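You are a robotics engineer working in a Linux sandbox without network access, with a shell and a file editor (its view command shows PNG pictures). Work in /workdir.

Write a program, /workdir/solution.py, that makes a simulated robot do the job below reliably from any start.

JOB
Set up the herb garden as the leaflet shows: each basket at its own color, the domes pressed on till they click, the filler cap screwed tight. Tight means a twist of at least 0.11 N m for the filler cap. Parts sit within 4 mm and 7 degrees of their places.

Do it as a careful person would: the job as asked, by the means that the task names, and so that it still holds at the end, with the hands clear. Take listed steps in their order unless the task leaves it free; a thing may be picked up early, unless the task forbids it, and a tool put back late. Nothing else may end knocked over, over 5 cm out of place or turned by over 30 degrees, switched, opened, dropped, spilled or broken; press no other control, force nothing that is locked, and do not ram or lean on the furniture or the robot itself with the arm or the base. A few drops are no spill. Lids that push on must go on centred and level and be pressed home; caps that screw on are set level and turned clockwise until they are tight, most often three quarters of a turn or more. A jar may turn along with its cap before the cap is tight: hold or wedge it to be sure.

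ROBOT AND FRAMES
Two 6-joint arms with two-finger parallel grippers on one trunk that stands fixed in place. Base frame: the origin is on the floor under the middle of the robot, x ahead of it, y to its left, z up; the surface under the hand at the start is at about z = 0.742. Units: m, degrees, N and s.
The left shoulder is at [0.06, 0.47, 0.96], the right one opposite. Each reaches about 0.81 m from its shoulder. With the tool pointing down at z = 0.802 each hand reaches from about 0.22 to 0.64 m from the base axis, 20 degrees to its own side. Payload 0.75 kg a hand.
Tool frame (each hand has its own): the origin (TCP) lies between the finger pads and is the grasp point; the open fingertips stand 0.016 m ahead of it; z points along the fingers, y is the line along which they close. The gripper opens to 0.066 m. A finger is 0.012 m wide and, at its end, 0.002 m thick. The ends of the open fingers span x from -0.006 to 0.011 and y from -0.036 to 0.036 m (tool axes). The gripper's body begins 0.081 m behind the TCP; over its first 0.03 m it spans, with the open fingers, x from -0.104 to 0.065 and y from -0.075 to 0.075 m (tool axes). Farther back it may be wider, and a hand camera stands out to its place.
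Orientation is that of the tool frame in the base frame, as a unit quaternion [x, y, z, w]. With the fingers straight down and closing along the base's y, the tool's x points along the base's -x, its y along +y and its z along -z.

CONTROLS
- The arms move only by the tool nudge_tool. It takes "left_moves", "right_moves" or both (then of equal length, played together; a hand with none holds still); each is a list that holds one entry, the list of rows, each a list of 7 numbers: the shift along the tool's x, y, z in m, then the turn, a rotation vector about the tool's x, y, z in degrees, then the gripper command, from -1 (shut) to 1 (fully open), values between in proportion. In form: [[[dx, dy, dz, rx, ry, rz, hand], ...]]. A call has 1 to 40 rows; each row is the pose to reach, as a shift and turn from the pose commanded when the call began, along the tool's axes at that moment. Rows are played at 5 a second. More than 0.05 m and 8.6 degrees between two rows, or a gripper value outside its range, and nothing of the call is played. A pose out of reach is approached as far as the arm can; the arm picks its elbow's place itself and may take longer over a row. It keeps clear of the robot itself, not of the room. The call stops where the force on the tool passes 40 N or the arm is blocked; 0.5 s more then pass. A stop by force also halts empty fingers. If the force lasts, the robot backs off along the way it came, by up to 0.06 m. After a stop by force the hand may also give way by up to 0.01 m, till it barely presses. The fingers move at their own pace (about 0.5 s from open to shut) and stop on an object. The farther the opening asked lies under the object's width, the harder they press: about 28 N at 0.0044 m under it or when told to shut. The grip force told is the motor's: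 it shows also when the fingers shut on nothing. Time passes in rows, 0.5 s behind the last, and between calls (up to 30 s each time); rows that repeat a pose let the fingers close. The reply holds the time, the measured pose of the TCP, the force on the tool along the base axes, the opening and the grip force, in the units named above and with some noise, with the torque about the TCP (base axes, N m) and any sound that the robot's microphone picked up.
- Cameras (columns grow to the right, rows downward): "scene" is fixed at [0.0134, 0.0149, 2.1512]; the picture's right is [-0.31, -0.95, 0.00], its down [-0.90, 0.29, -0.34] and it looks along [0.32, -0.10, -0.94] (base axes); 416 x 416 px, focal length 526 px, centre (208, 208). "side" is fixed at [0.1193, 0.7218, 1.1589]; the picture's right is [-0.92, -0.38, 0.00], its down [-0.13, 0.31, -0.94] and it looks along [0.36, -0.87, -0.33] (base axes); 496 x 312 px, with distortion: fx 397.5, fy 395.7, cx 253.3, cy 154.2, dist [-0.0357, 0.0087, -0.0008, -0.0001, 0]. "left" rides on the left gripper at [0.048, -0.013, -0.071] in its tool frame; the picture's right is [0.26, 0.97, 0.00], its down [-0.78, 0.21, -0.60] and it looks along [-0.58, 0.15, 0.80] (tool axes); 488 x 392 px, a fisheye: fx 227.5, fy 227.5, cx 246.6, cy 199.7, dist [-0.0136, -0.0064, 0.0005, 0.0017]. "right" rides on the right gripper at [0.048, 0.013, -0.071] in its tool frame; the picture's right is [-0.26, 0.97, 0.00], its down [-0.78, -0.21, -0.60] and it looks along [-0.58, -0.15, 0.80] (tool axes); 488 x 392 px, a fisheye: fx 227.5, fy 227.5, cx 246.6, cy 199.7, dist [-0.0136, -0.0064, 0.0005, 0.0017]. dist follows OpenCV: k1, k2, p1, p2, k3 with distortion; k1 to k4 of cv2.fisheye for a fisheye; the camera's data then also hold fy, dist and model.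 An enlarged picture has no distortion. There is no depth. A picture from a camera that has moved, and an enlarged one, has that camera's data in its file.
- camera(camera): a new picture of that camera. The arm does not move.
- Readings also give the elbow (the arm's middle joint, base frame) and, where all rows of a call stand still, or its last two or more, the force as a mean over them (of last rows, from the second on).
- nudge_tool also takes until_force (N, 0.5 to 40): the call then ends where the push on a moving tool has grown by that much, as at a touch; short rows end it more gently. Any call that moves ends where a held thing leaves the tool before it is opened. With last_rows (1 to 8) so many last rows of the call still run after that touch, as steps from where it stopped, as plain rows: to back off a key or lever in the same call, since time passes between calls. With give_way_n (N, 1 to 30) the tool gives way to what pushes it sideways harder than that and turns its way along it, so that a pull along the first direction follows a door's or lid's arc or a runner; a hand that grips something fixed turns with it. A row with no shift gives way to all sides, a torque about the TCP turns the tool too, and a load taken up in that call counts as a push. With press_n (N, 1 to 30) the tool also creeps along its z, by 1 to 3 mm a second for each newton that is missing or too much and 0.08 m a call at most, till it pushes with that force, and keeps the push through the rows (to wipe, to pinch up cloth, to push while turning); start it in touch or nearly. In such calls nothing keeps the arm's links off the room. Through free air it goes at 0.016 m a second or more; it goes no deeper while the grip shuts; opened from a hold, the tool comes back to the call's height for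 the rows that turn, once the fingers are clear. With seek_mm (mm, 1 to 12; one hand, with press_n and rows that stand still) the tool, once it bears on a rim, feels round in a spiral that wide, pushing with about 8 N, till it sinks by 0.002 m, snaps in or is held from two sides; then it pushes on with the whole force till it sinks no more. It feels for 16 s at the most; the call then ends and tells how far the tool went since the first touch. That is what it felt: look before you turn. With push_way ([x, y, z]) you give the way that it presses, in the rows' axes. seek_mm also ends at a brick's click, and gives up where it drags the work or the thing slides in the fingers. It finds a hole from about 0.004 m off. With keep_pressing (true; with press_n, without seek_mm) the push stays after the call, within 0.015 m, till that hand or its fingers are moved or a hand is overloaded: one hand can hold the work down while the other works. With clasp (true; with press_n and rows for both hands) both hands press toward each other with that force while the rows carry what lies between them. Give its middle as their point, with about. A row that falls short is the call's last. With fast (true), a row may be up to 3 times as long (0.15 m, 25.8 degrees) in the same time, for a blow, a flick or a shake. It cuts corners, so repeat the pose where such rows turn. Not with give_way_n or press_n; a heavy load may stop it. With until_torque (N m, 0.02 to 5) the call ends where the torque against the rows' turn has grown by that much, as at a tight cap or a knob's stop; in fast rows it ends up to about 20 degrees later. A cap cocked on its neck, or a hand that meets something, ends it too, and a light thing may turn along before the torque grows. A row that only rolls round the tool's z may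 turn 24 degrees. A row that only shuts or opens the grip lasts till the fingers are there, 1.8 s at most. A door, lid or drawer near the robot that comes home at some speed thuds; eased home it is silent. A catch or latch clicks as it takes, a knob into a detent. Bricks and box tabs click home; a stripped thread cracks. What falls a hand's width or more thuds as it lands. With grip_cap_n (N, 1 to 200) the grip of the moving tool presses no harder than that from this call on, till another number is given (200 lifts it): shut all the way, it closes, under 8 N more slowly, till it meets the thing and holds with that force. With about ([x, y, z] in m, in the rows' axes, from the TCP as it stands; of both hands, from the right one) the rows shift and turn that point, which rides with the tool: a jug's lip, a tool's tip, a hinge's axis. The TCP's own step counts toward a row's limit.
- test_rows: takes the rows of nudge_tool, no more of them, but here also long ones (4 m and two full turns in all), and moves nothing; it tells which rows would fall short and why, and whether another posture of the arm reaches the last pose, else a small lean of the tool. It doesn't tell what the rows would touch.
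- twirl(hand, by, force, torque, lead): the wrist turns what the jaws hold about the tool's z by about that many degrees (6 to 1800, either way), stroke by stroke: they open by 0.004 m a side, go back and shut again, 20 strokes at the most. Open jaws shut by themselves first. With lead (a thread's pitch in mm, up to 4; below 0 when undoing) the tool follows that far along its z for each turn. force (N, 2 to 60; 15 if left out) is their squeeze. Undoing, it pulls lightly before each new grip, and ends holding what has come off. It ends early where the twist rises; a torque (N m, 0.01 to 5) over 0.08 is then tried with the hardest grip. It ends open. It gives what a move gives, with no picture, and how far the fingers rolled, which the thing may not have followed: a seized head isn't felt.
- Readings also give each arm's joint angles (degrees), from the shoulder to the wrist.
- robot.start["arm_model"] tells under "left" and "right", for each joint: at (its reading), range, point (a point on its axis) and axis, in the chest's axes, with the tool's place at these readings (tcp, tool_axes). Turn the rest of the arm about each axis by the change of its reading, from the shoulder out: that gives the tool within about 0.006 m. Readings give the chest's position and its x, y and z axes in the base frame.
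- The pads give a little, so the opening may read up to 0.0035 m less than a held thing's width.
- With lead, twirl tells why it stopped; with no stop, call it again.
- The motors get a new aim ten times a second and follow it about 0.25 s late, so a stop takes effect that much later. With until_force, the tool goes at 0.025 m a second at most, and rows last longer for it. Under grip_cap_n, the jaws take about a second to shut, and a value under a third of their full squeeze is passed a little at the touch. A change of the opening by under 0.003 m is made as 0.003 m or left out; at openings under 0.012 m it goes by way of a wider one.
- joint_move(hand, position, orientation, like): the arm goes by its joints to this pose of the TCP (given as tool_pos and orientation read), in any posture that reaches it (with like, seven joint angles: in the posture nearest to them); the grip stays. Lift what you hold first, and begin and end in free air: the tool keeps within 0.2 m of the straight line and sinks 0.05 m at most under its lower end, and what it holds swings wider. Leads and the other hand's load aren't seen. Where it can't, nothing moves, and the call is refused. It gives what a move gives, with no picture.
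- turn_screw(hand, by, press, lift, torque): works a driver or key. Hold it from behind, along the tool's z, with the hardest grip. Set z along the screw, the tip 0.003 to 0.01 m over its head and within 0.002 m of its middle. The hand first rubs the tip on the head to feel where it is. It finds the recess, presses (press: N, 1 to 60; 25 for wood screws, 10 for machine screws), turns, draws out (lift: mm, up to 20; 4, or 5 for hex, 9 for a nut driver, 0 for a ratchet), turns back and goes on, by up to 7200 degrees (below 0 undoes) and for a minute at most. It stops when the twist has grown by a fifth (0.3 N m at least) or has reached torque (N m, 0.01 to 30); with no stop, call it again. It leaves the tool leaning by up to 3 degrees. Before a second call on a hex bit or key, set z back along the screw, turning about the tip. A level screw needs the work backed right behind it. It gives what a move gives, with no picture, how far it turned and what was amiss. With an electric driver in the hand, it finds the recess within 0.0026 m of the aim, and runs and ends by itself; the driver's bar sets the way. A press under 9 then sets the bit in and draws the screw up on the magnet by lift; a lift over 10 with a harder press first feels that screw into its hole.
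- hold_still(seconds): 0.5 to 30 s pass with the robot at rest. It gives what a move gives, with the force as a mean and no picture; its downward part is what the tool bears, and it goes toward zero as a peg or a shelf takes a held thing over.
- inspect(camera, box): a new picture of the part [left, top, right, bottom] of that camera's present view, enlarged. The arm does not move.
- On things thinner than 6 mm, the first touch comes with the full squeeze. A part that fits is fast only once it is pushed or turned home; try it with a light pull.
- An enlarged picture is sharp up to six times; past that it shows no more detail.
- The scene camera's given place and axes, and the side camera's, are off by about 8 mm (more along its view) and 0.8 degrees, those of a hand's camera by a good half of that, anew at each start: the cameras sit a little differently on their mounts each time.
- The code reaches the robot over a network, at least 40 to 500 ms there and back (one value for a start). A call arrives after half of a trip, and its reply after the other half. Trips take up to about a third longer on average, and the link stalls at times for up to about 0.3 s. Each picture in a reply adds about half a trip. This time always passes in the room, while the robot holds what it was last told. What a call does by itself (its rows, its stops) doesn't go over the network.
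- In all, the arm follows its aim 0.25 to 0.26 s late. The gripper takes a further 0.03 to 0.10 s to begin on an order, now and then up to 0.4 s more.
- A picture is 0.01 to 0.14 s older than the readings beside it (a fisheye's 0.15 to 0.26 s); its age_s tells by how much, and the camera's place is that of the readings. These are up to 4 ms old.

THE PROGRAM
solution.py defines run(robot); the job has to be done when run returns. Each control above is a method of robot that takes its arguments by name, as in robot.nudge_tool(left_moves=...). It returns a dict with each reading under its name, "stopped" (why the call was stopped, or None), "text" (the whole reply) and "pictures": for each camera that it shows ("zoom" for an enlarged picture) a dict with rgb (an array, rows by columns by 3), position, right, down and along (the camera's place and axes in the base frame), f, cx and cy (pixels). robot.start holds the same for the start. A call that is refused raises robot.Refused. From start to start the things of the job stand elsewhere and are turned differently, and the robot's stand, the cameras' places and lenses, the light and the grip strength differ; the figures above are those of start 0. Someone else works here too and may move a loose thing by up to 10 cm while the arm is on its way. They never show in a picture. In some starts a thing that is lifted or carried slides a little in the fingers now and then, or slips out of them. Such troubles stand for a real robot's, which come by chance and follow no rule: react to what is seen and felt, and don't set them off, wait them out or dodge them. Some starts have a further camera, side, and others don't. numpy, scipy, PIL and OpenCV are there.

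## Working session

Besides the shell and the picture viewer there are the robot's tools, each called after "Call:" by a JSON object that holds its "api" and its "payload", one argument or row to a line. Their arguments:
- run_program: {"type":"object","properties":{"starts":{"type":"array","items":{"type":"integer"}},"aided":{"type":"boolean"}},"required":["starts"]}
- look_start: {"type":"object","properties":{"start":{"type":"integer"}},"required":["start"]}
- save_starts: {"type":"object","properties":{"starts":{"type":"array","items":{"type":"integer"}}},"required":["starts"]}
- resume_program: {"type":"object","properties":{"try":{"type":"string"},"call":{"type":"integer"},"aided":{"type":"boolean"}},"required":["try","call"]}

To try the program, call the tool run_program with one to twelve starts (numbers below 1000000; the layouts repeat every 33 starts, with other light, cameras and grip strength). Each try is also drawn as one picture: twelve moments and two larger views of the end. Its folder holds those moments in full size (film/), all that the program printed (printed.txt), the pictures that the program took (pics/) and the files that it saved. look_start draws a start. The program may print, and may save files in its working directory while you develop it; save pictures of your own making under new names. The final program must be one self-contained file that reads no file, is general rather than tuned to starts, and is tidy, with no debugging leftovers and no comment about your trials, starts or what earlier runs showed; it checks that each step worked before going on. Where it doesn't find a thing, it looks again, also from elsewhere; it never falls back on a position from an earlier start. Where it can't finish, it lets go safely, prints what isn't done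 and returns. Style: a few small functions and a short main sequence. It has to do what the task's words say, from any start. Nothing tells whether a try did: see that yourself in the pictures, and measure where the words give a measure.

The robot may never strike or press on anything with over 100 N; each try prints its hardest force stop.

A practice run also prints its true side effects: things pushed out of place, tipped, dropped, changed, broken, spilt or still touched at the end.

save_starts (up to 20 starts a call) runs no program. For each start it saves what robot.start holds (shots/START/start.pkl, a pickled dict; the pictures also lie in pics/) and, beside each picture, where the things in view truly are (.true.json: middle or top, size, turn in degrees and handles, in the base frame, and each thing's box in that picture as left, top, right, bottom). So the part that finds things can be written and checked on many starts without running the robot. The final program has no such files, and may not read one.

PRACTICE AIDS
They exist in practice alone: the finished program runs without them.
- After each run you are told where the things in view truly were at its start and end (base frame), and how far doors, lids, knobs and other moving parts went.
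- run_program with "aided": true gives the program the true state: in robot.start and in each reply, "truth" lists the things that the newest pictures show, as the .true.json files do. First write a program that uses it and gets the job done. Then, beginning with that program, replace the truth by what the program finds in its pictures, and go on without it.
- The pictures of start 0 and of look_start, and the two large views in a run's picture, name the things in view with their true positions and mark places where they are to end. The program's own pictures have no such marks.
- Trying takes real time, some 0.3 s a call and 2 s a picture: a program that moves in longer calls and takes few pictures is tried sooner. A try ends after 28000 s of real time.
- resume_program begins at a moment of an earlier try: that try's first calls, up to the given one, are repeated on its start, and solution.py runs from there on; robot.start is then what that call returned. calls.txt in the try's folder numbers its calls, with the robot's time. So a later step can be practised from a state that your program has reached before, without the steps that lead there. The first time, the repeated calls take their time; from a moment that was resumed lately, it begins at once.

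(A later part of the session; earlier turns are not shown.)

Call:
{"api": "run_program", "payload": {
  "starts": [129,130,131,132,133,134,140,141,142,143,149,150]
}}

```text
start 129: the program ran to its end; ended at 1437 s after 900 calls; force stops 0; side effects: none; picture: runs/049_start129/film.png
truly, at the start (base frame, m): herb garden tank middle [0.49, -0.039, 0.767], turned -71.0 degrees; garden pump middle [0.403, -0.246, 0.757], turned 13.0 degrees; herb garden deck middle [0.239, 0.239, 0.749], turned -82.0 degrees; green pod basket middle [0.277, -0.258, 0.759], turned -90.0 degrees; peat sponge middle [0.367, -0.138, 0.762], turned -52.0 degrees; yellow pod basket middle [0.269, -0.01, 0.759], turned 99.0 degrees; peat sponge middle [0.328, -0.024, 0.762], turned -102.0 degrees; blue pod basket middle [0.329, -0.341, 0.759], turned 110.0 degrees; peat sponge middle [0.244, -0.21, 0.762], turned -176.0 degrees; purple pod basket middle [0.302, -0.155, 0.759], turned -59.0 degrees; peat sponge middle [0.292, -0.473, 0.762], turned -170.0 degrees; orange pod basket middle [0.279, -0.081, 0.759], turned -84.0 degrees; peat sponge middle [0.346, -0.251, 0.762], turned 57.0 degrees; lamp post middle [0.38, -0.418, 0.742], turned -81.0 degrees; grow lamp middle [0.549, -0.333, 0.749], turned -94.0 degrees; filler cap middle [0.433, -0.333, 0.742], turned -81.0 degrees
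truly, at the end (base frame, m): herb garden tank middle [0.492, -0.038, 0.767], turned -70.0 degrees; garden pump middle [0.48, 0.033, 0.763], turned -71.0 degrees; herb garden deck middle [0.482, -0.042, 0.809], turned -70.0 degrees; green pod basket middle [0.433, 0.062, 0.794], turned 109.0 degrees; peat sponge middle [0.45, 0.008, 0.8], turned 12.0 degrees; yellow pod basket middle [0.45, 0.008, 0.794], turned 103.0 degrees; peat sponge middle [0.432, 0.062, 0.8], turned -84.0 degrees; blue pod basket middle [0.47, -0.048, 0.794], turned 55.0 degrees; peat sponge middle [0.47, -0.048, 0.8], turned 90.0 degrees; purple pod basket middle [0.491, -0.1, 0.794], turned -108.0 degrees; peat sponge middle [0.507, -0.155, 0.8], turned -90.0 degrees; orange pod basket middle [0.507, -0.155, 0.794], turned -64.0 degrees; peat sponge middle [0.491, -0.099, 0.8], turned 9.0 degrees; lamp post middle [0.542, -0.02, 0.844], turned 109.0 degrees; grow lamp middle [0.497, -0.036, 0.911], turned -71.0 degrees; filler cap middle [0.546, -0.126, 0.813], turned -4.0 degrees
dome: it did not click
dome: it is not where it was
dome: it has shifted too far in the fingers

start 130: the program ran to its end; ended at 1195 s after 745 calls; force stops 0; side effects: none; picture: runs/049_start130/film.png
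truly, at the start (base frame, m): herb garden tank middle [0.434, -0.236, 0.776], turned -93.0 degrees; garden pump middle [0.416, -0.437, 0.766], turned -123.0 degrees; herb garden deck middle [0.291, 0.029, 0.759], turned -93.0 degrees; green pod basket middle [0.23, -0.392, 0.768], turned 178.0 degrees; peat sponge middle [0.304, -0.327, 0.771], turned 70.0 degrees; yellow pod basket middle [0.234, -0.236, 0.768], turned -88.0 degrees; peat sponge middle [0.578, -0.34, 0.771], turned 58.0 degrees; blue pod basket middle [0.208, -0.467, 0.768], turned -82.0 degrees; peat sponge middle [0.594, -0.238, 0.771], turned -74.0 degrees; purple pod basket middle [0.228, -0.309, 0.768], turned -91.0 degrees; peat sponge middle [0.289, -0.665, 0.771], turned 152.0 degrees; orange pod basket middle [0.302, -0.245, 0.768], turned -39.0 degrees; peat sponge middle [0.35, -0.43, 0.771], turned -7.0 degrees; lamp post middle [0.255, -0.585, 0.751], turned -87.0 degrees; grow lamp middle [0.515, -0.567, 0.759], turned -93.0 degrees; filler cap middle [0.344, -0.478, 0.752], turned 162.0 degrees
truly, at the end (base frame, m): herb garden tank middle [0.434, -0.236, 0.776], turned -93.0 degrees; garden pump middle [0.45, -0.167, 0.772], turned 87.0 degrees; herb garden deck middle [0.423, -0.234, 0.819], turned -93.0 degrees; green pod basket middle [0.418, -0.12, 0.803], turned -146.0 degrees; peat sponge middle [0.416, -0.176, 0.809], turned 94.0 degrees; yellow pod basket middle [0.415, -0.176, 0.803], turned -49.0 degrees; peat sponge middle [0.412, -0.235, 0.809], turned 69.0 degrees; blue pod basket middle [0.411, -0.234, 0.803], turned -56.0 degrees; peat sponge middle [0.418, -0.119, 0.809], turned -50.0 degrees; purple pod basket middle [0.409, -0.289, 0.803], turned -65.0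 degrees; peat sponge middle [0.406, -0.349, 0.809], turned -133.0 degrees; orange pod basket middle [0.406, -0.348, 0.803], turned -56.0 degrees; peat sponge middle [0.408, -0.29, 0.809], turned 18.0 degrees; lamp post middle [0.488, -0.239, 0.853], turned 87.0 degrees; grow lamp middle [0.44, -0.236, 0.92], turned -93.0 degrees; filler cap middle [0.45, -0.336, 0.823], turned 129.0 degrees
dome: it is not where it was
dome: it is not where it was

start 131: the program ran to its end; ended at 1699 s after 963 calls; force stops 0; side effects: none; picture: runs/049_start131/film.png
truly, at the start (base frame, m): herb garden tank middle [0.524, 0.026, 0.774], turned -81.0 degrees; garden pump middle [0.555, -0.171, 0.764], turned 82.0 degrees; herb garden deck middle [0.305, 0.292, 0.757], turned -78.0 degrees; green pod basket middle [0.364, -0.168, 0.766], turned -88.0 degrees; peat sponge middle [0.586, 0.381, 0.769], turned -12.0 degrees; yellow pod basket middle [0.309, 0.057, 0.766], turned 90.0 degrees; peat sponge middle [0.416, -0.061, 0.769], turned -34.0 degrees; blue pod basket middle [0.47, -0.213, 0.766], turned -175.0 degrees; peat sponge middle [0.666, 0.207, 0.769], turned 101.0 degrees; purple pod basket middle [0.413, 0.028, 0.766], turned -88.0 degrees; peat sponge middle [0.347, -0.098, 0.769], turned 152.0 degrees; orange pod basket middle [0.328, -0.03, 0.766], turned -103.0 degrees; peat sponge middle [0.386, -0.277, 0.769], turned 123.0 degrees; lamp post middle [0.537, -0.376, 0.749], turned -85.0 degrees; grow lamp middle [0.726, -0.245, 0.757], turned -102.0 degrees; filler cap middle [0.482, -0.325, 0.75], turned -4.0 degrees
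truly, at the end (base frame, m): herb garden tank middle [0.523, 0.025, 0.774], turned -82.0 degrees; herb garden deck middle [0.512, 0.023, 0.817], turned -82.0 degrees; green pod basket middle [0.487, 0.135, 0.801], turned -10.0 degrees; peat sponge middle [0.487, 0.135, 0.807], turned -23.0 degrees; yellow pod basket middle [0.492, 0.077, 0.801], turned 116.0 degrees; peat sponge middle [0.5, 0.021, 0.807], turned -28.0 degrees; blue pod basket middle [0.499, 0.021, 0.801], turned 148.0 degrees; peat sponge middle [0.491, 0.077, 0.807], turned 127.0 degrees; purple pod basket middle [0.509, -0.036, 0.801], turned -66.0 degrees; peat sponge middle [0.508, -0.036, 0.807], turned 113.0 degrees; orange pod basket middle [0.516, -0.092, 0.801], turned -124.0 degrees; peat sponge middle [0.517, -0.092, 0.807], turned 87.0 degrees; lamp post middle [0.576, 0.032, 0.851], turned -82.0 degrees; grow lamp middle [0.529, 0.026, 0.918], turned -82.0 degrees; filler cap middle [0.558, -0.072, 0.821], turned -176.0 degrees; pod dome middle [0.487, 0.135, 0.832], turned 25.0 degrees
sponge: it is not between the fingers
dome: it has shifted too far in the fingers

start 132: the program ran to its end; ended at 1672 s after 822 calls; force stops 0; side effects: none; picture: runs/049_start132/film.png
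truly, at the start (base frame, m): herb garden tank middle [0.5, -0.164, 0.78], turned -95.0 degrees; garden pump middle [0.311, -0.258, 0.77], turned -159.0 degrees; herb garden deck middle [0.38, 0.162, 0.762], turned -94.0 degrees; green pod basket middle [0.219, -0.346, 0.772], turned -82.0 degrees; peat sponge middle [0.336, -0.202, 0.775], turned -164.0 degrees; yellow pod basket middle [0.257, -0.078, 0.772], turned -111.0 degrees; peat sponge middle [0.32, -0.147, 0.775], turned -79.0 degrees; blue pod basket middle [0.312, -0.342, 0.772], turned 9.0 degrees; peat sponge middle [0.389, -0.341, 0.775], turned 112.0 degrees; purple pod basket middle [0.237, -0.226, 0.772], turned -102.0 degrees; peat sponge middle [0.281, -0.576, 0.775], turned 72.0 degrees; orange pod basket middle [0.264, -0.156, 0.772], turned -14.0 degrees; peat sponge middle [0.612, -0.411, 0.775], turned 19.0 degrees; lamp post middle [0.306, -0.472, 0.755], turned -102.0 degrees; grow lamp middle [0.494, -0.518, 0.763], turned 79.0 degrees; filler cap middle [0.371, -0.416, 0.755], turned 23.0 degrees
truly, at the end (base frame, m): herb garden tank middle [0.5, -0.165, 0.78], turned -95.0 degrees; garden pump middle [0.519, -0.095, 0.776], turned 85.0 degrees; herb garden deck middle [0.489, -0.164, 0.822], turned -95.0 degrees; green pod basket middle [0.485, -0.05, 0.807], turned 120.0 degrees; peat sponge middle [0.482, -0.105, 0.813], turned 174.0 degrees; yellow pod basket middle [0.482, -0.106, 0.807], turned -162.0 degrees; peat sponge middle [0.485, -0.05, 0.813], turned -120.0 degrees; blue pod basket middle [0.478, -0.162, 0.807], turned 15.0 degrees; peat sponge middle [0.478, -0.162, 0.813], turned 105.0 degrees; purple pod basket middle [0.472, -0.218, 0.807], turned -72.0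 degrees; peat sponge middle [0.468, -0.276, 0.813], turned 113.0 degrees; orange pod basket middle [0.468, -0.276, 0.807], turned -42.0 degrees; peat sponge middle [0.471, -0.219, 0.813], turned 96.0 degrees; lamp post middle [0.553, -0.169, 0.857], turned 85.0 degrees; grow lamp middle [0.506, -0.165, 0.924], turned -95.0 degrees; filler cap middle [0.513, -0.266, 0.827], turned 33.0 degrees
deck: stopped in row 6 (left hand): the held thing left the tool; the commanded pose is now the measured one

start 133: the program ran to its end; ended at 1110 s after 667 calls; force stops 0; side effects: none; picture: runs/049_start133/film.png
truly, at the start (base frame, m): herb garden tank middle [0.465, -0.088, 0.766], turned -90.0 degrees; garden pump middle [0.591, -0.305, 0.756], turned 111.0 degrees; herb garden deck middle [0.29, 0.15, 0.748], turned -92.0 degrees; green pod basket middle [0.358, -0.319, 0.758], turned -141.0 degrees; peat sponge middle [0.317, -0.109, 0.761], turned -175.0 degrees; yellow pod basket middle [0.356, -0.043, 0.758], turned -2.0 degrees; peat sponge middle [0.521, 0.122, 0.761], turned -154.0 degrees; blue pod basket middle [0.347, -0.394, 0.758], turned -126.0 degrees; peat sponge middle [0.595, -0.121, 0.761], turned 35.0 degrees; purple pod basket middle [0.286, -0.215, 0.758], turned 132.0 degrees; peat sponge middle [0.368, -0.529, 0.761], turned 101.0 degrees; orange pod basket middle [0.253, -0.137, 0.758], turned -81.0 degrees; peat sponge middle [0.501, -0.293, 0.761], turned -126.0 degrees; lamp post middle [0.333, -0.461, 0.741], turned -95.0 degrees; grow lamp middle [0.558, -0.46, 0.748], turned 19.0 degrees; filler cap middle [0.427, -0.325, 0.741], turned -62.0 degrees
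truly, at the end (base frame, m): herb garden tank middle [0.465, -0.088, 0.766], turned -90.0 degrees; garden pump middle [0.478, -0.018, 0.762], turned 90.0 degrees; herb garden deck middle [0.453, -0.087, 0.808], turned -90.0 degrees; green pod basket middle [0.442, 0.028, 0.793], turned 177.0 degrees; peat sponge middle [0.441, -0.029, 0.799], turned -170.0 degrees; yellow pod basket middle [0.442, -0.029, 0.793], turned 29.0 degrees; peat sponge middle [0.443, 0.028, 0.799], turned -180.0 degrees; blue pod basket middle [0.441, -0.086, 0.793], turned -98.0 degrees; peat sponge middle [0.44, -0.087, 0.799], turned 42.0 degrees; purple pod basket middle [0.44, -0.144, 0.793], turned 128.0 degrees; peat sponge middle [0.441, -0.199, 0.799], turned 138.0 degrees; orange pod basket middle [0.44, -0.2, 0.793], turned -143.0 degrees; peat sponge middle [0.44, -0.144, 0.799], turned -116.0 degrees; lamp post middle [0.519, -0.089, 0.843], turned -90.0 degrees; grow lamp middle [0.471, -0.088, 0.91], turned -90.0 degrees; filler cap middle [0.485, -0.187, 0.812], turned -59.0 degrees

start 134: the program ran to its end; ended at 1556 s after 702 calls; force stops 0; side effects: none; picture: runs/049_start134/film.png
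truly, at the start (base frame, m): herb garden tank middle [0.463, -0.036, 0.765], turned -81.0 degrees; garden pump middle [0.581, -0.116, 0.755], turned -170.0 degrees; herb garden deck middle [0.237, 0.206, 0.747], turned -79.0 degrees; green pod basket middle [0.305, -0.27, 0.757], turned -107.0 degrees; peat sponge middle [0.612, -0.2, 0.76], turned 62.0 degrees; yellow pod basket middle [0.276, 0.001, 0.757], turned 143.0 degrees; peat sponge middle [0.386, -0.164, 0.76], turned 28.0 degrees; blue pod basket middle [0.295, -0.352, 0.757], turned -169.0 degrees; peat sponge middle [0.569, -0.017, 0.76], turned -36.0 degrees; purple pod basket middle [0.326, -0.183, 0.757], turned -112.0 degrees; peat sponge middle [0.552, -0.207, 0.76], turned 4.0 degrees; orange pod basket middle [0.326, -0.115, 0.757], turned -86.0 degrees; peat sponge middle [0.267, -0.219, 0.76], turned 16.0 degrees; lamp post middle [0.397, -0.435, 0.74], turned -61.0 degrees; grow lamp middle [0.667, -0.324, 0.747], turned 5.0 degrees; filler cap middle [0.428, -0.34, 0.74], turned 113.0 degrees
truly, at the end (base frame, m): herb garden tank middle [0.464, -0.036, 0.765], turned -81.0 degrees; garden pump middle [0.464, 0.035, 0.761], turned 99.0 degrees; herb garden deck middle [0.453, -0.039, 0.807], turned -81.0 degrees; green pod basket middle [0.424, 0.071, 0.792], turned 16.0 degrees; peat sponge middle [0.44, -0.04, 0.798], turned 108.0 degrees; yellow pod basket middle [0.431, 0.017, 0.792], turned 153.0 degrees; peat sponge middle [0.43, 0.016, 0.798], turned 81.0 degrees; blue pod basket middle [0.44, -0.04, 0.792], turned -34.0 degrees; peat sponge middle [0.423, 0.07, 0.798], turned -43.0 degrees; purple pod basket middle [0.449, -0.098, 0.792], turned -116.0 degrees; peat sponge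 middle [0.448, -0.097, 0.798], turned 84.0 degrees; orange pod basket middle [0.46, -0.152, 0.792], turned -98.0 degrees; peat sponge middle [0.46, -0.151, 0.798], turned -12.0 degrees; lamp post middle [0.516, -0.027, 0.842], turned 99.0 degrees; grow lamp middle [0.469, -0.035, 0.909], turned -81.0 degrees; filler cap middle [0.501, -0.132, 0.811], turned 77.0 degrees

start 140: the program ran to its end; ended at 1507 s after 861 calls; force stops 0; side effects: none; picture: runs/049_start140/film.png
truly, at the start (base frame, m): herb garden tank middle [0.545, 0.011, 0.776], turned 76.0 degrees; garden pump middle [0.304, -0.404, 0.766], turned 30.0 degrees; herb garden deck middle [0.382, 0.367, 0.758], turned -88.0 degrees; green pod basket middle [0.38, -0.074, 0.768], turned 165.0 degrees; peat sponge middle [0.707, 0.249, 0.771], turned -79.0 degrees; yellow pod basket middle [0.311, 0.071, 0.768], turned -83.0 degrees; peat sponge middle [0.411, -0.133, 0.771], turned 44.0 degrees; blue pod basket middle [0.354, -0.208, 0.768], turned -141.0 degrees; peat sponge middle [0.385, 0.073, 0.771], turned 147.0 degrees; purple pod basket middle [0.306, -0.105, 0.768], turned 24.0 degrees; peat sponge middle [0.372, 0.135, 0.771], turned -100.0 degrees; orange pod basket middle [0.284, -0.015, 0.768], turned -89.0 degrees; peat sponge middle [0.465, -0.382, 0.771], turned -174.0 degrees; lamp post middle [0.344, -0.343, 0.751], turned -97.0 degrees; grow lamp middle [0.581, -0.305, 0.758], turned -97.0 degrees; filler cap middle [0.485, -0.22, 0.751], turned -178.0 degrees
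truly, at the end (base frame, m): herb garden tank middle [0.546, 0.011, 0.776], turned 77.0 degrees; garden pump middle [0.52, -0.054, 0.772], turned 76.0 degrees; herb garden deck middle [0.559, 0.009, 0.818], turned 77.0 degrees; green pod basket middle [0.544, -0.106, 0.803], turned 143.0 degrees; peat sponge middle [0.597, 0.115, 0.809], turned -116.0 degrees; yellow pod basket middle [0.557, -0.05, 0.803], turned -104.0 degrees; peat sponge middle [0.557, -0.05, 0.809], turned -20.0 degrees; blue pod basket middle [0.569, 0.006, 0.803], turned 5.0 degrees; peat sponge middle [0.57, 0.007, 0.809], turned 69.0 degrees; purple pod basket middle [0.582, 0.063, 0.803], turned 75.0 degrees; peat sponge middle [0.583, 0.062, 0.809], turned -22.0 degrees; orange pod basket middle [0.597, 0.116, 0.803], turned -25.0 degrees; peat sponge middle [0.544, -0.106, 0.809], turned 6.0 degrees; lamp post middle [0.494, 0.023, 0.853], turned -103.0 degrees; grow lamp middle [0.541, 0.012, 0.92], turned 77.0 degrees; filler cap middle [0.549, 0.113, 0.822], turned -117.0 degrees
pump: it does not go down
green basket: it is not where it was

start 141: the program ran to its end; ended at 1303 s after 688 calls; force stops 0; side effects: none; picture: runs/049_start141/film.png
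truly, at the start (base frame, m): herb garden tank middle [0.492, -0.246, 0.767], turned -100.0 degrees; garden pump middle [0.635, -0.301, 0.757], turned 8.0 degrees; herb garden deck middle [0.365, 0.052, 0.749], turned -102.0 degrees; green pod basket middle [0.33, -0.404, 0.759], turned -109.0 degrees; peat sponge middle [0.556, -0.015, 0.762], turned -40.0 degrees; yellow pod basket middle [0.348, -0.181, 0.759], turned -6.0 degrees; peat sponge middle [0.606, -0.193, 0.762], turned 68.0 degrees; blue pod basket middle [0.344, -0.482, 0.759], turned -1.0 degrees; peat sponge middle [0.47, -0.427, 0.762], turned 83.0 degrees; purple pod basket middle [0.375, -0.256, 0.759], turned -81.0 degrees; peat sponge middle [0.63, -0.376, 0.762], turned -72.0 degrees; orange pod basket middle [0.282, -0.288, 0.759], turned -158.0 degrees; peat sponge middle [0.339, -0.343, 0.762], turned -98.0 degrees; lamp post middle [0.304, -0.626, 0.742], turned -79.0 degrees; grow lamp middle [0.558, -0.603, 0.749], turned 150.0 degrees; filler cap middle [0.413, -0.501, 0.742], turned -91.0 degrees
truly, at the end (base frame, m): herb garden tank middle [0.491, -0.246, 0.767], turned -101.0 degrees; garden pump middle [0.515, -0.18, 0.763], turned -101.0 degrees; herb garden deck middle [0.48, -0.243, 0.809], turned -101.0 degrees; green pod basket middle [0.491, -0.128, 0.794], turned -70.0 degrees; peat sponge middle [0.492, -0.128, 0.8], turned -2.0 degrees; yellow pod basket middle [0.478, -0.185, 0.794], turned -11.0 degrees; peat sponge middle [0.477, -0.186, 0.8], turned 87.0 degrees; blue pod basket middle [0.468, -0.241, 0.794], turned 34.0 degrees; peat sponge middle [0.447, -0.353, 0.8], turned 27.0 degrees; purple pod basket middle [0.458, -0.297, 0.794], turned -65.0 degrees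; peat sponge middle [0.457, -0.297, 0.8], turned -68.0 degrees; orange pod basket middle [0.447, -0.353, 0.794], turned 176.0 degrees; peat sponge middle [0.469, -0.241, 0.8], turned -108.0 degrees; lamp post middle [0.544, -0.256, 0.844], turned -101.0 degrees; grow lamp middle [0.497, -0.248, 0.911], turned -101.0 degrees; filler cap middle [0.494, -0.348, 0.813], turned -72.0 degrees

start 142: the program ran to its end; ended at 1467 s after 713 calls; force stops 0; side effects: none; picture: runs/049_start142/film.png
truly, at the start (base frame, m): herb garden tank middle [0.414, -0.152, 0.781], turned -102.0 degrees; garden pump middle [0.364, -0.498, 0.771], turned 177.0 degrees; herb garden deck middle [0.3, 0.152, 0.763], turned -100.0 degrees; green pod basket middle [0.216, -0.297, 0.773], turned 35.0 degrees; peat sponge middle [0.556, -0.149, 0.776], turned 78.0 degrees; yellow pod basket middle [0.302, -0.11, 0.773], turned -59.0 degrees; peat sponge middle [0.306, -0.179, 0.776], turned 85.0 degrees; blue pod basket middle [0.269, -0.401, 0.773], turned -122.0 degrees; peat sponge middle [0.54, -0.373, 0.776], turned 99.0 degrees; purple pod basket middle [0.198, -0.218, 0.773], turned 81.0 degrees; peat sponge middle [0.274, -0.329, 0.776], turned 134.0 degrees; orange pod basket middle [0.216, -0.159, 0.773], turned -103.0 degrees; peat sponge middle [0.503, -0.251, 0.776], turned 60.0 degrees; lamp post middle [0.227, -0.497, 0.756], turned -125.0 degrees; grow lamp middle [0.563, -0.523, 0.763], turned 143.0 degrees; filler cap middle [0.341, -0.393, 0.756], turned 65.0 degrees
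truly, at the end (base frame, m): herb garden tank middle [0.414, -0.152, 0.781], turned -102.0 degrees; garden pump middle [0.44, -0.087, 0.777], turned 77.0 degrees; herb garden deck middle [0.403, -0.149, 0.823], turned -102.0 degrees; green pod basket middle [0.416, -0.036, 0.808], turned -160.0 degrees; peat sponge middle [0.417, -0.036, 0.814], turned 93.0 degrees; yellow pod basket middle [0.403, -0.092, 0.808], turned -15.0 degrees; peat sponge middle [0.404, -0.092, 0.814], turned 156.0 degrees; blue pod basket middle [0.392, -0.147, 0.808], turned -105.0 degrees; peat sponge middle [0.368, -0.257, 0.814], turned 164.0 degrees; purple pod basket middle [0.379, -0.202, 0.808], turned 128.0 degrees; peat sponge middle [0.379, -0.202, 0.814], turned 148.0 degrees; orange pod basket middle [0.368, -0.257, 0.808], turned -68.0 degrees; peat sponge middle [0.392, -0.147, 0.814], turned 77.0 degrees; lamp post middle [0.466, -0.163, 0.858], turned -102.0 degrees; grow lamp middle [0.419, -0.153, 0.925], turned -102.0 degrees; filler cap middle [0.414, -0.254, 0.827], turned 67.0 degrees
deck: it is not between the fingers

start 143: the program ran to its end; ended at 2901 s after 1539 calls; force stops 0; side effects: none; picture: runs/049_start143/film.png
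truly, at the start (base frame, m): herb garden tank middle [0.548, 0.122, 0.767], turned -79.0 degrees; garden pump middle [0.388, -0.085, 0.757], turned -74.0 degrees; herb garden deck middle [0.276, 0.302, 0.75], turned -86.0 degrees; green pod basket middle [0.387, -0.25, 0.759], turned -78.0 degrees; peat sponge middle [0.445, -0.097, 0.762], turned -144.0 degrees; yellow pod basket middle [0.299, 0.083, 0.759], turned -139.0 degrees; peat sponge middle [0.379, 0.066, 0.762], turned -106.0 degrees; blue pod basket middle [0.387, -0.16, 0.759], turned -96.0 degrees; peat sponge middle [0.525, -0.068, 0.762], turned 164.0 degrees; purple pod basket middle [0.311, -0.116, 0.759], turned -116.0 degrees; peat sponge middle [0.584, -0.079, 0.762], turned 146.0 degrees; orange pod basket middle [0.31, 0.016, 0.759], turned -76.0 degrees; peat sponge middle [0.33, -0.191, 0.762], turned 131.0 degrees; lamp post middle [0.383, -0.36, 0.742], turned -57.0 degrees; grow lamp middle [0.647, -0.284, 0.75], turned 162.0 degrees; filler cap middle [0.499, -0.154, 0.743], turned 95.0 degrees
truly, at the end (base frame, m): herb garden tank middle [0.548, 0.122, 0.767], turned -79.0 degrees; garden pump middle [0.547, 0.193, 0.763], turned 102.0 degrees; herb garden deck middle [0.385, 0.275, 0.77], turned -81.0 degrees; green pod basket middle [0.387, -0.25, 0.759], turned -78.0 degrees; peat sponge middle [0.445, -0.097, 0.762], turned -144.0 degrees; yellow pod basket middle [0.299, 0.083, 0.759], turned -139.0 degrees; peat sponge middle [0.379, 0.066, 0.762], turned -106.0 degrees; blue pod basket middle [0.387, -0.16, 0.759], turned -96.0 degrees; peat sponge middle [0.525, -0.068, 0.762], turned 164.0 degrees; purple pod basket middle [0.311, -0.116, 0.759], turned -116.0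 degrees; peat sponge middle [0.584, -0.079, 0.762], turned 146.0 degrees; orange pod basket middle [0.31, 0.016, 0.759], turned -76.0 degrees; peat sponge middle [0.33, -0.191, 0.762], turned 131.0 degrees; lamp post middle [0.383, -0.36, 0.742], turned -57.0 degrees; grow lamp middle [0.647, -0.284, 0.75], turned 162.0 degrees; filler cap middle [0.499, -0.154, 0.743], turned 95.0 degrees
deck: stopped in row 7 (left hand): the held thing left the tool; the commanded pose is now the measured one
deck: no camera shows the deck
deck: no camera shows the deck
deck: no camera shows the deck
deck: no camera shows the deck
deck: no camera shows the deck
deck: no camera shows the deck
deck: no camera shows the deck
deck: no camera shows the deck
deck: no camera shows the deck
deck: no camera shows the deck
deck: no camera shows the deck
Stopped, as the deck could not be fitted. Not done: deck, lamp, post, blue basket, green basket, orange basket, purple basket, yellow basket, filler cap, sponge, sponge, sponge, sponge, sponge, dome, dome, dome, dome, dome

start 149: the program ran to its end; ended at 1483 s after 801 calls; force stops 0; side effects: none; picture: runs/049_start149/film.png
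truly, at the start (base frame, m): herb garden tank middle [0.472, -0.098, 0.775], turned -95.0 degrees; garden pump middle [0.453, -0.294, 0.765], turned -103.0 degrees; herb garden deck middle [0.305, 0.157, 0.758], turned -93.0 degrees; green pod basket middle [0.336, -0.307, 0.767], turned -95.0 degrees; peat sponge middle [0.375, -0.06, 0.77], turned 111.0 degrees; yellow pod basket middle [0.298, -0.065, 0.767], turned -69.0 degrees; peat sponge middle [0.58, -0.053, 0.77], turned 70.0 degrees; blue pod basket middle [0.256, -0.305, 0.767], turned -113.0 degrees; peat sponge middle [0.52, -0.34, 0.77], turned -22.0 degrees; purple pod basket middle [0.239, -0.212, 0.767], turned -95.0 degrees; peat sponge middle [0.296, -0.514, 0.77], turned -87.0 degrees; orange pod basket middle [0.284, -0.156, 0.767], turned 89.0 degrees; peat sponge middle [0.49, -0.42, 0.77], turned 83.0 degrees; lamp post middle [0.307, -0.443, 0.75], turned -107.0 degrees; grow lamp middle [0.611, -0.451, 0.758], turned 87.0 degrees; filler cap middle [0.335, -0.238, 0.751], turned 10.0 degrees
truly, at the end (base frame, m): herb garden tank middle [0.472, -0.099, 0.775], turned -95.0 degrees; herb garden deck middle [0.46, -0.096, 0.818], turned -95.0 degrees; green pod basket middle [0.458, 0.019, 0.802], turned 128.0 degrees; peat sponge middle [0.453, -0.039, 0.808], turned 165.0 degrees; yellow pod basket middle [0.453, -0.04, 0.802], turned -90.0 degrees; peat sponge middle [0.457, 0.019, 0.808], turned 46.0 degrees; blue pod basket middle [0.45, -0.095, 0.802], turned -99.0 degrees; peat sponge middle [0.451, -0.095, 0.808], turned 18.0 degrees; purple pod basket middle [0.443, -0.153, 0.802], turned -73.0 degrees; peat sponge middle [0.439, -0.209, 0.808], turned -45.0 degrees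; orange pod basket middle [0.439, -0.208, 0.802], turned 83.0 degrees; peat sponge middle [0.443, -0.153, 0.808], turned 104.0 degrees; lamp post middle [0.525, -0.103, 0.852], turned -95.0 degrees; grow lamp middle [0.477, -0.099, 0.919], turned -95.0 degrees; filler cap middle [0.484, -0.199, 0.822], turned 8.0 degrees; pod dome middle [0.453, -0.04, 0.833], turned -126.0 degrees
dome: it is not between the fingers
dome: it is not where it was
dome: it is not where it was

start 150: the program ran to its end; ended at 1466 s after 787 calls; force stops 0; side effects: none; picture: runs/049_start150/film.png
truly, at the start (base frame, m): herb garden tank middle [0.556, -0.159, 0.769], turned -87.0 degrees; garden pump middle [0.422, -0.586, 0.759], turned 61.0 degrees; herb garden deck middle [0.354, 0.094, 0.751], turned -87.0 degrees; green pod basket middle [0.437, -0.319, 0.761], turned 51.0 degrees; peat sponge middle [0.695, -0.249, 0.764], turned -84.0 degrees; yellow pod basket middle [0.388, -0.148, 0.761], turned 153.0 degrees; peat sponge middle [0.684, -0.083, 0.764], turned -72.0 degrees; blue pod basket middle [0.337, -0.358, 0.761], turned 4.0 degrees; peat sponge middle [0.409, -0.236, 0.764], turned 23.0 degrees; purple pod basket middle [0.34, -0.298, 0.761], turned -94.0 degrees; peat sponge middle [0.478, -0.564, 0.764], turned -108.0 degrees; orange pod basket middle [0.347, -0.219, 0.761], turned -96.0 degrees; peat sponge middle [0.457, -0.454, 0.764], turned -153.0 degrees; lamp post middle [0.447, -0.514, 0.744], turned -90.0 degrees; grow lamp middle [0.628, -0.489, 0.751], turned 82.0 degrees; filler cap middle [0.49, -0.401, 0.744], turned -105.0 degrees
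truly, at the end (base frame, m): herb garden tank middle [0.556, -0.159, 0.769], turned -87.0 degrees; garden pump middle [0.565, -0.09, 0.765], turned 93.0 degrees; herb garden deck middle [0.545, -0.16, 0.811], turned -87.0 degrees; green pod basket middle [0.528, -0.046, 0.796], turned 147.0 degrees; peat sponge middle [0.532, -0.16, 0.802], turned -112.0 degrees; yellow pod basket middle [0.531, -0.105, 0.796], turned 167.0 degrees; peat sponge middle [0.528, -0.045, 0.802], turned -112.0 degrees; blue pod basket middle [0.532, -0.16, 0.796], turned -69.0 degrees; peat sponge middle [0.531, -0.104, 0.802], turned 37.0 degrees; purple pod basket middle [0.537, -0.217, 0.796], turned -90.0 degrees; peat sponge middle [0.539, -0.273, 0.802], turned -73.0 degrees; orange pod basket middle [0.539, -0.273, 0.796], turned -106.0 degrees; peat sponge middle [0.538, -0.217, 0.802], turned -125.0 degrees; lamp post middle [0.61, -0.157, 0.846], turned 93.0 degrees; grow lamp middle [0.562, -0.159, 0.913], turned -87.0 degrees; filler cap middle [0.582, -0.259, 0.815], turned 2.0 degrees
```

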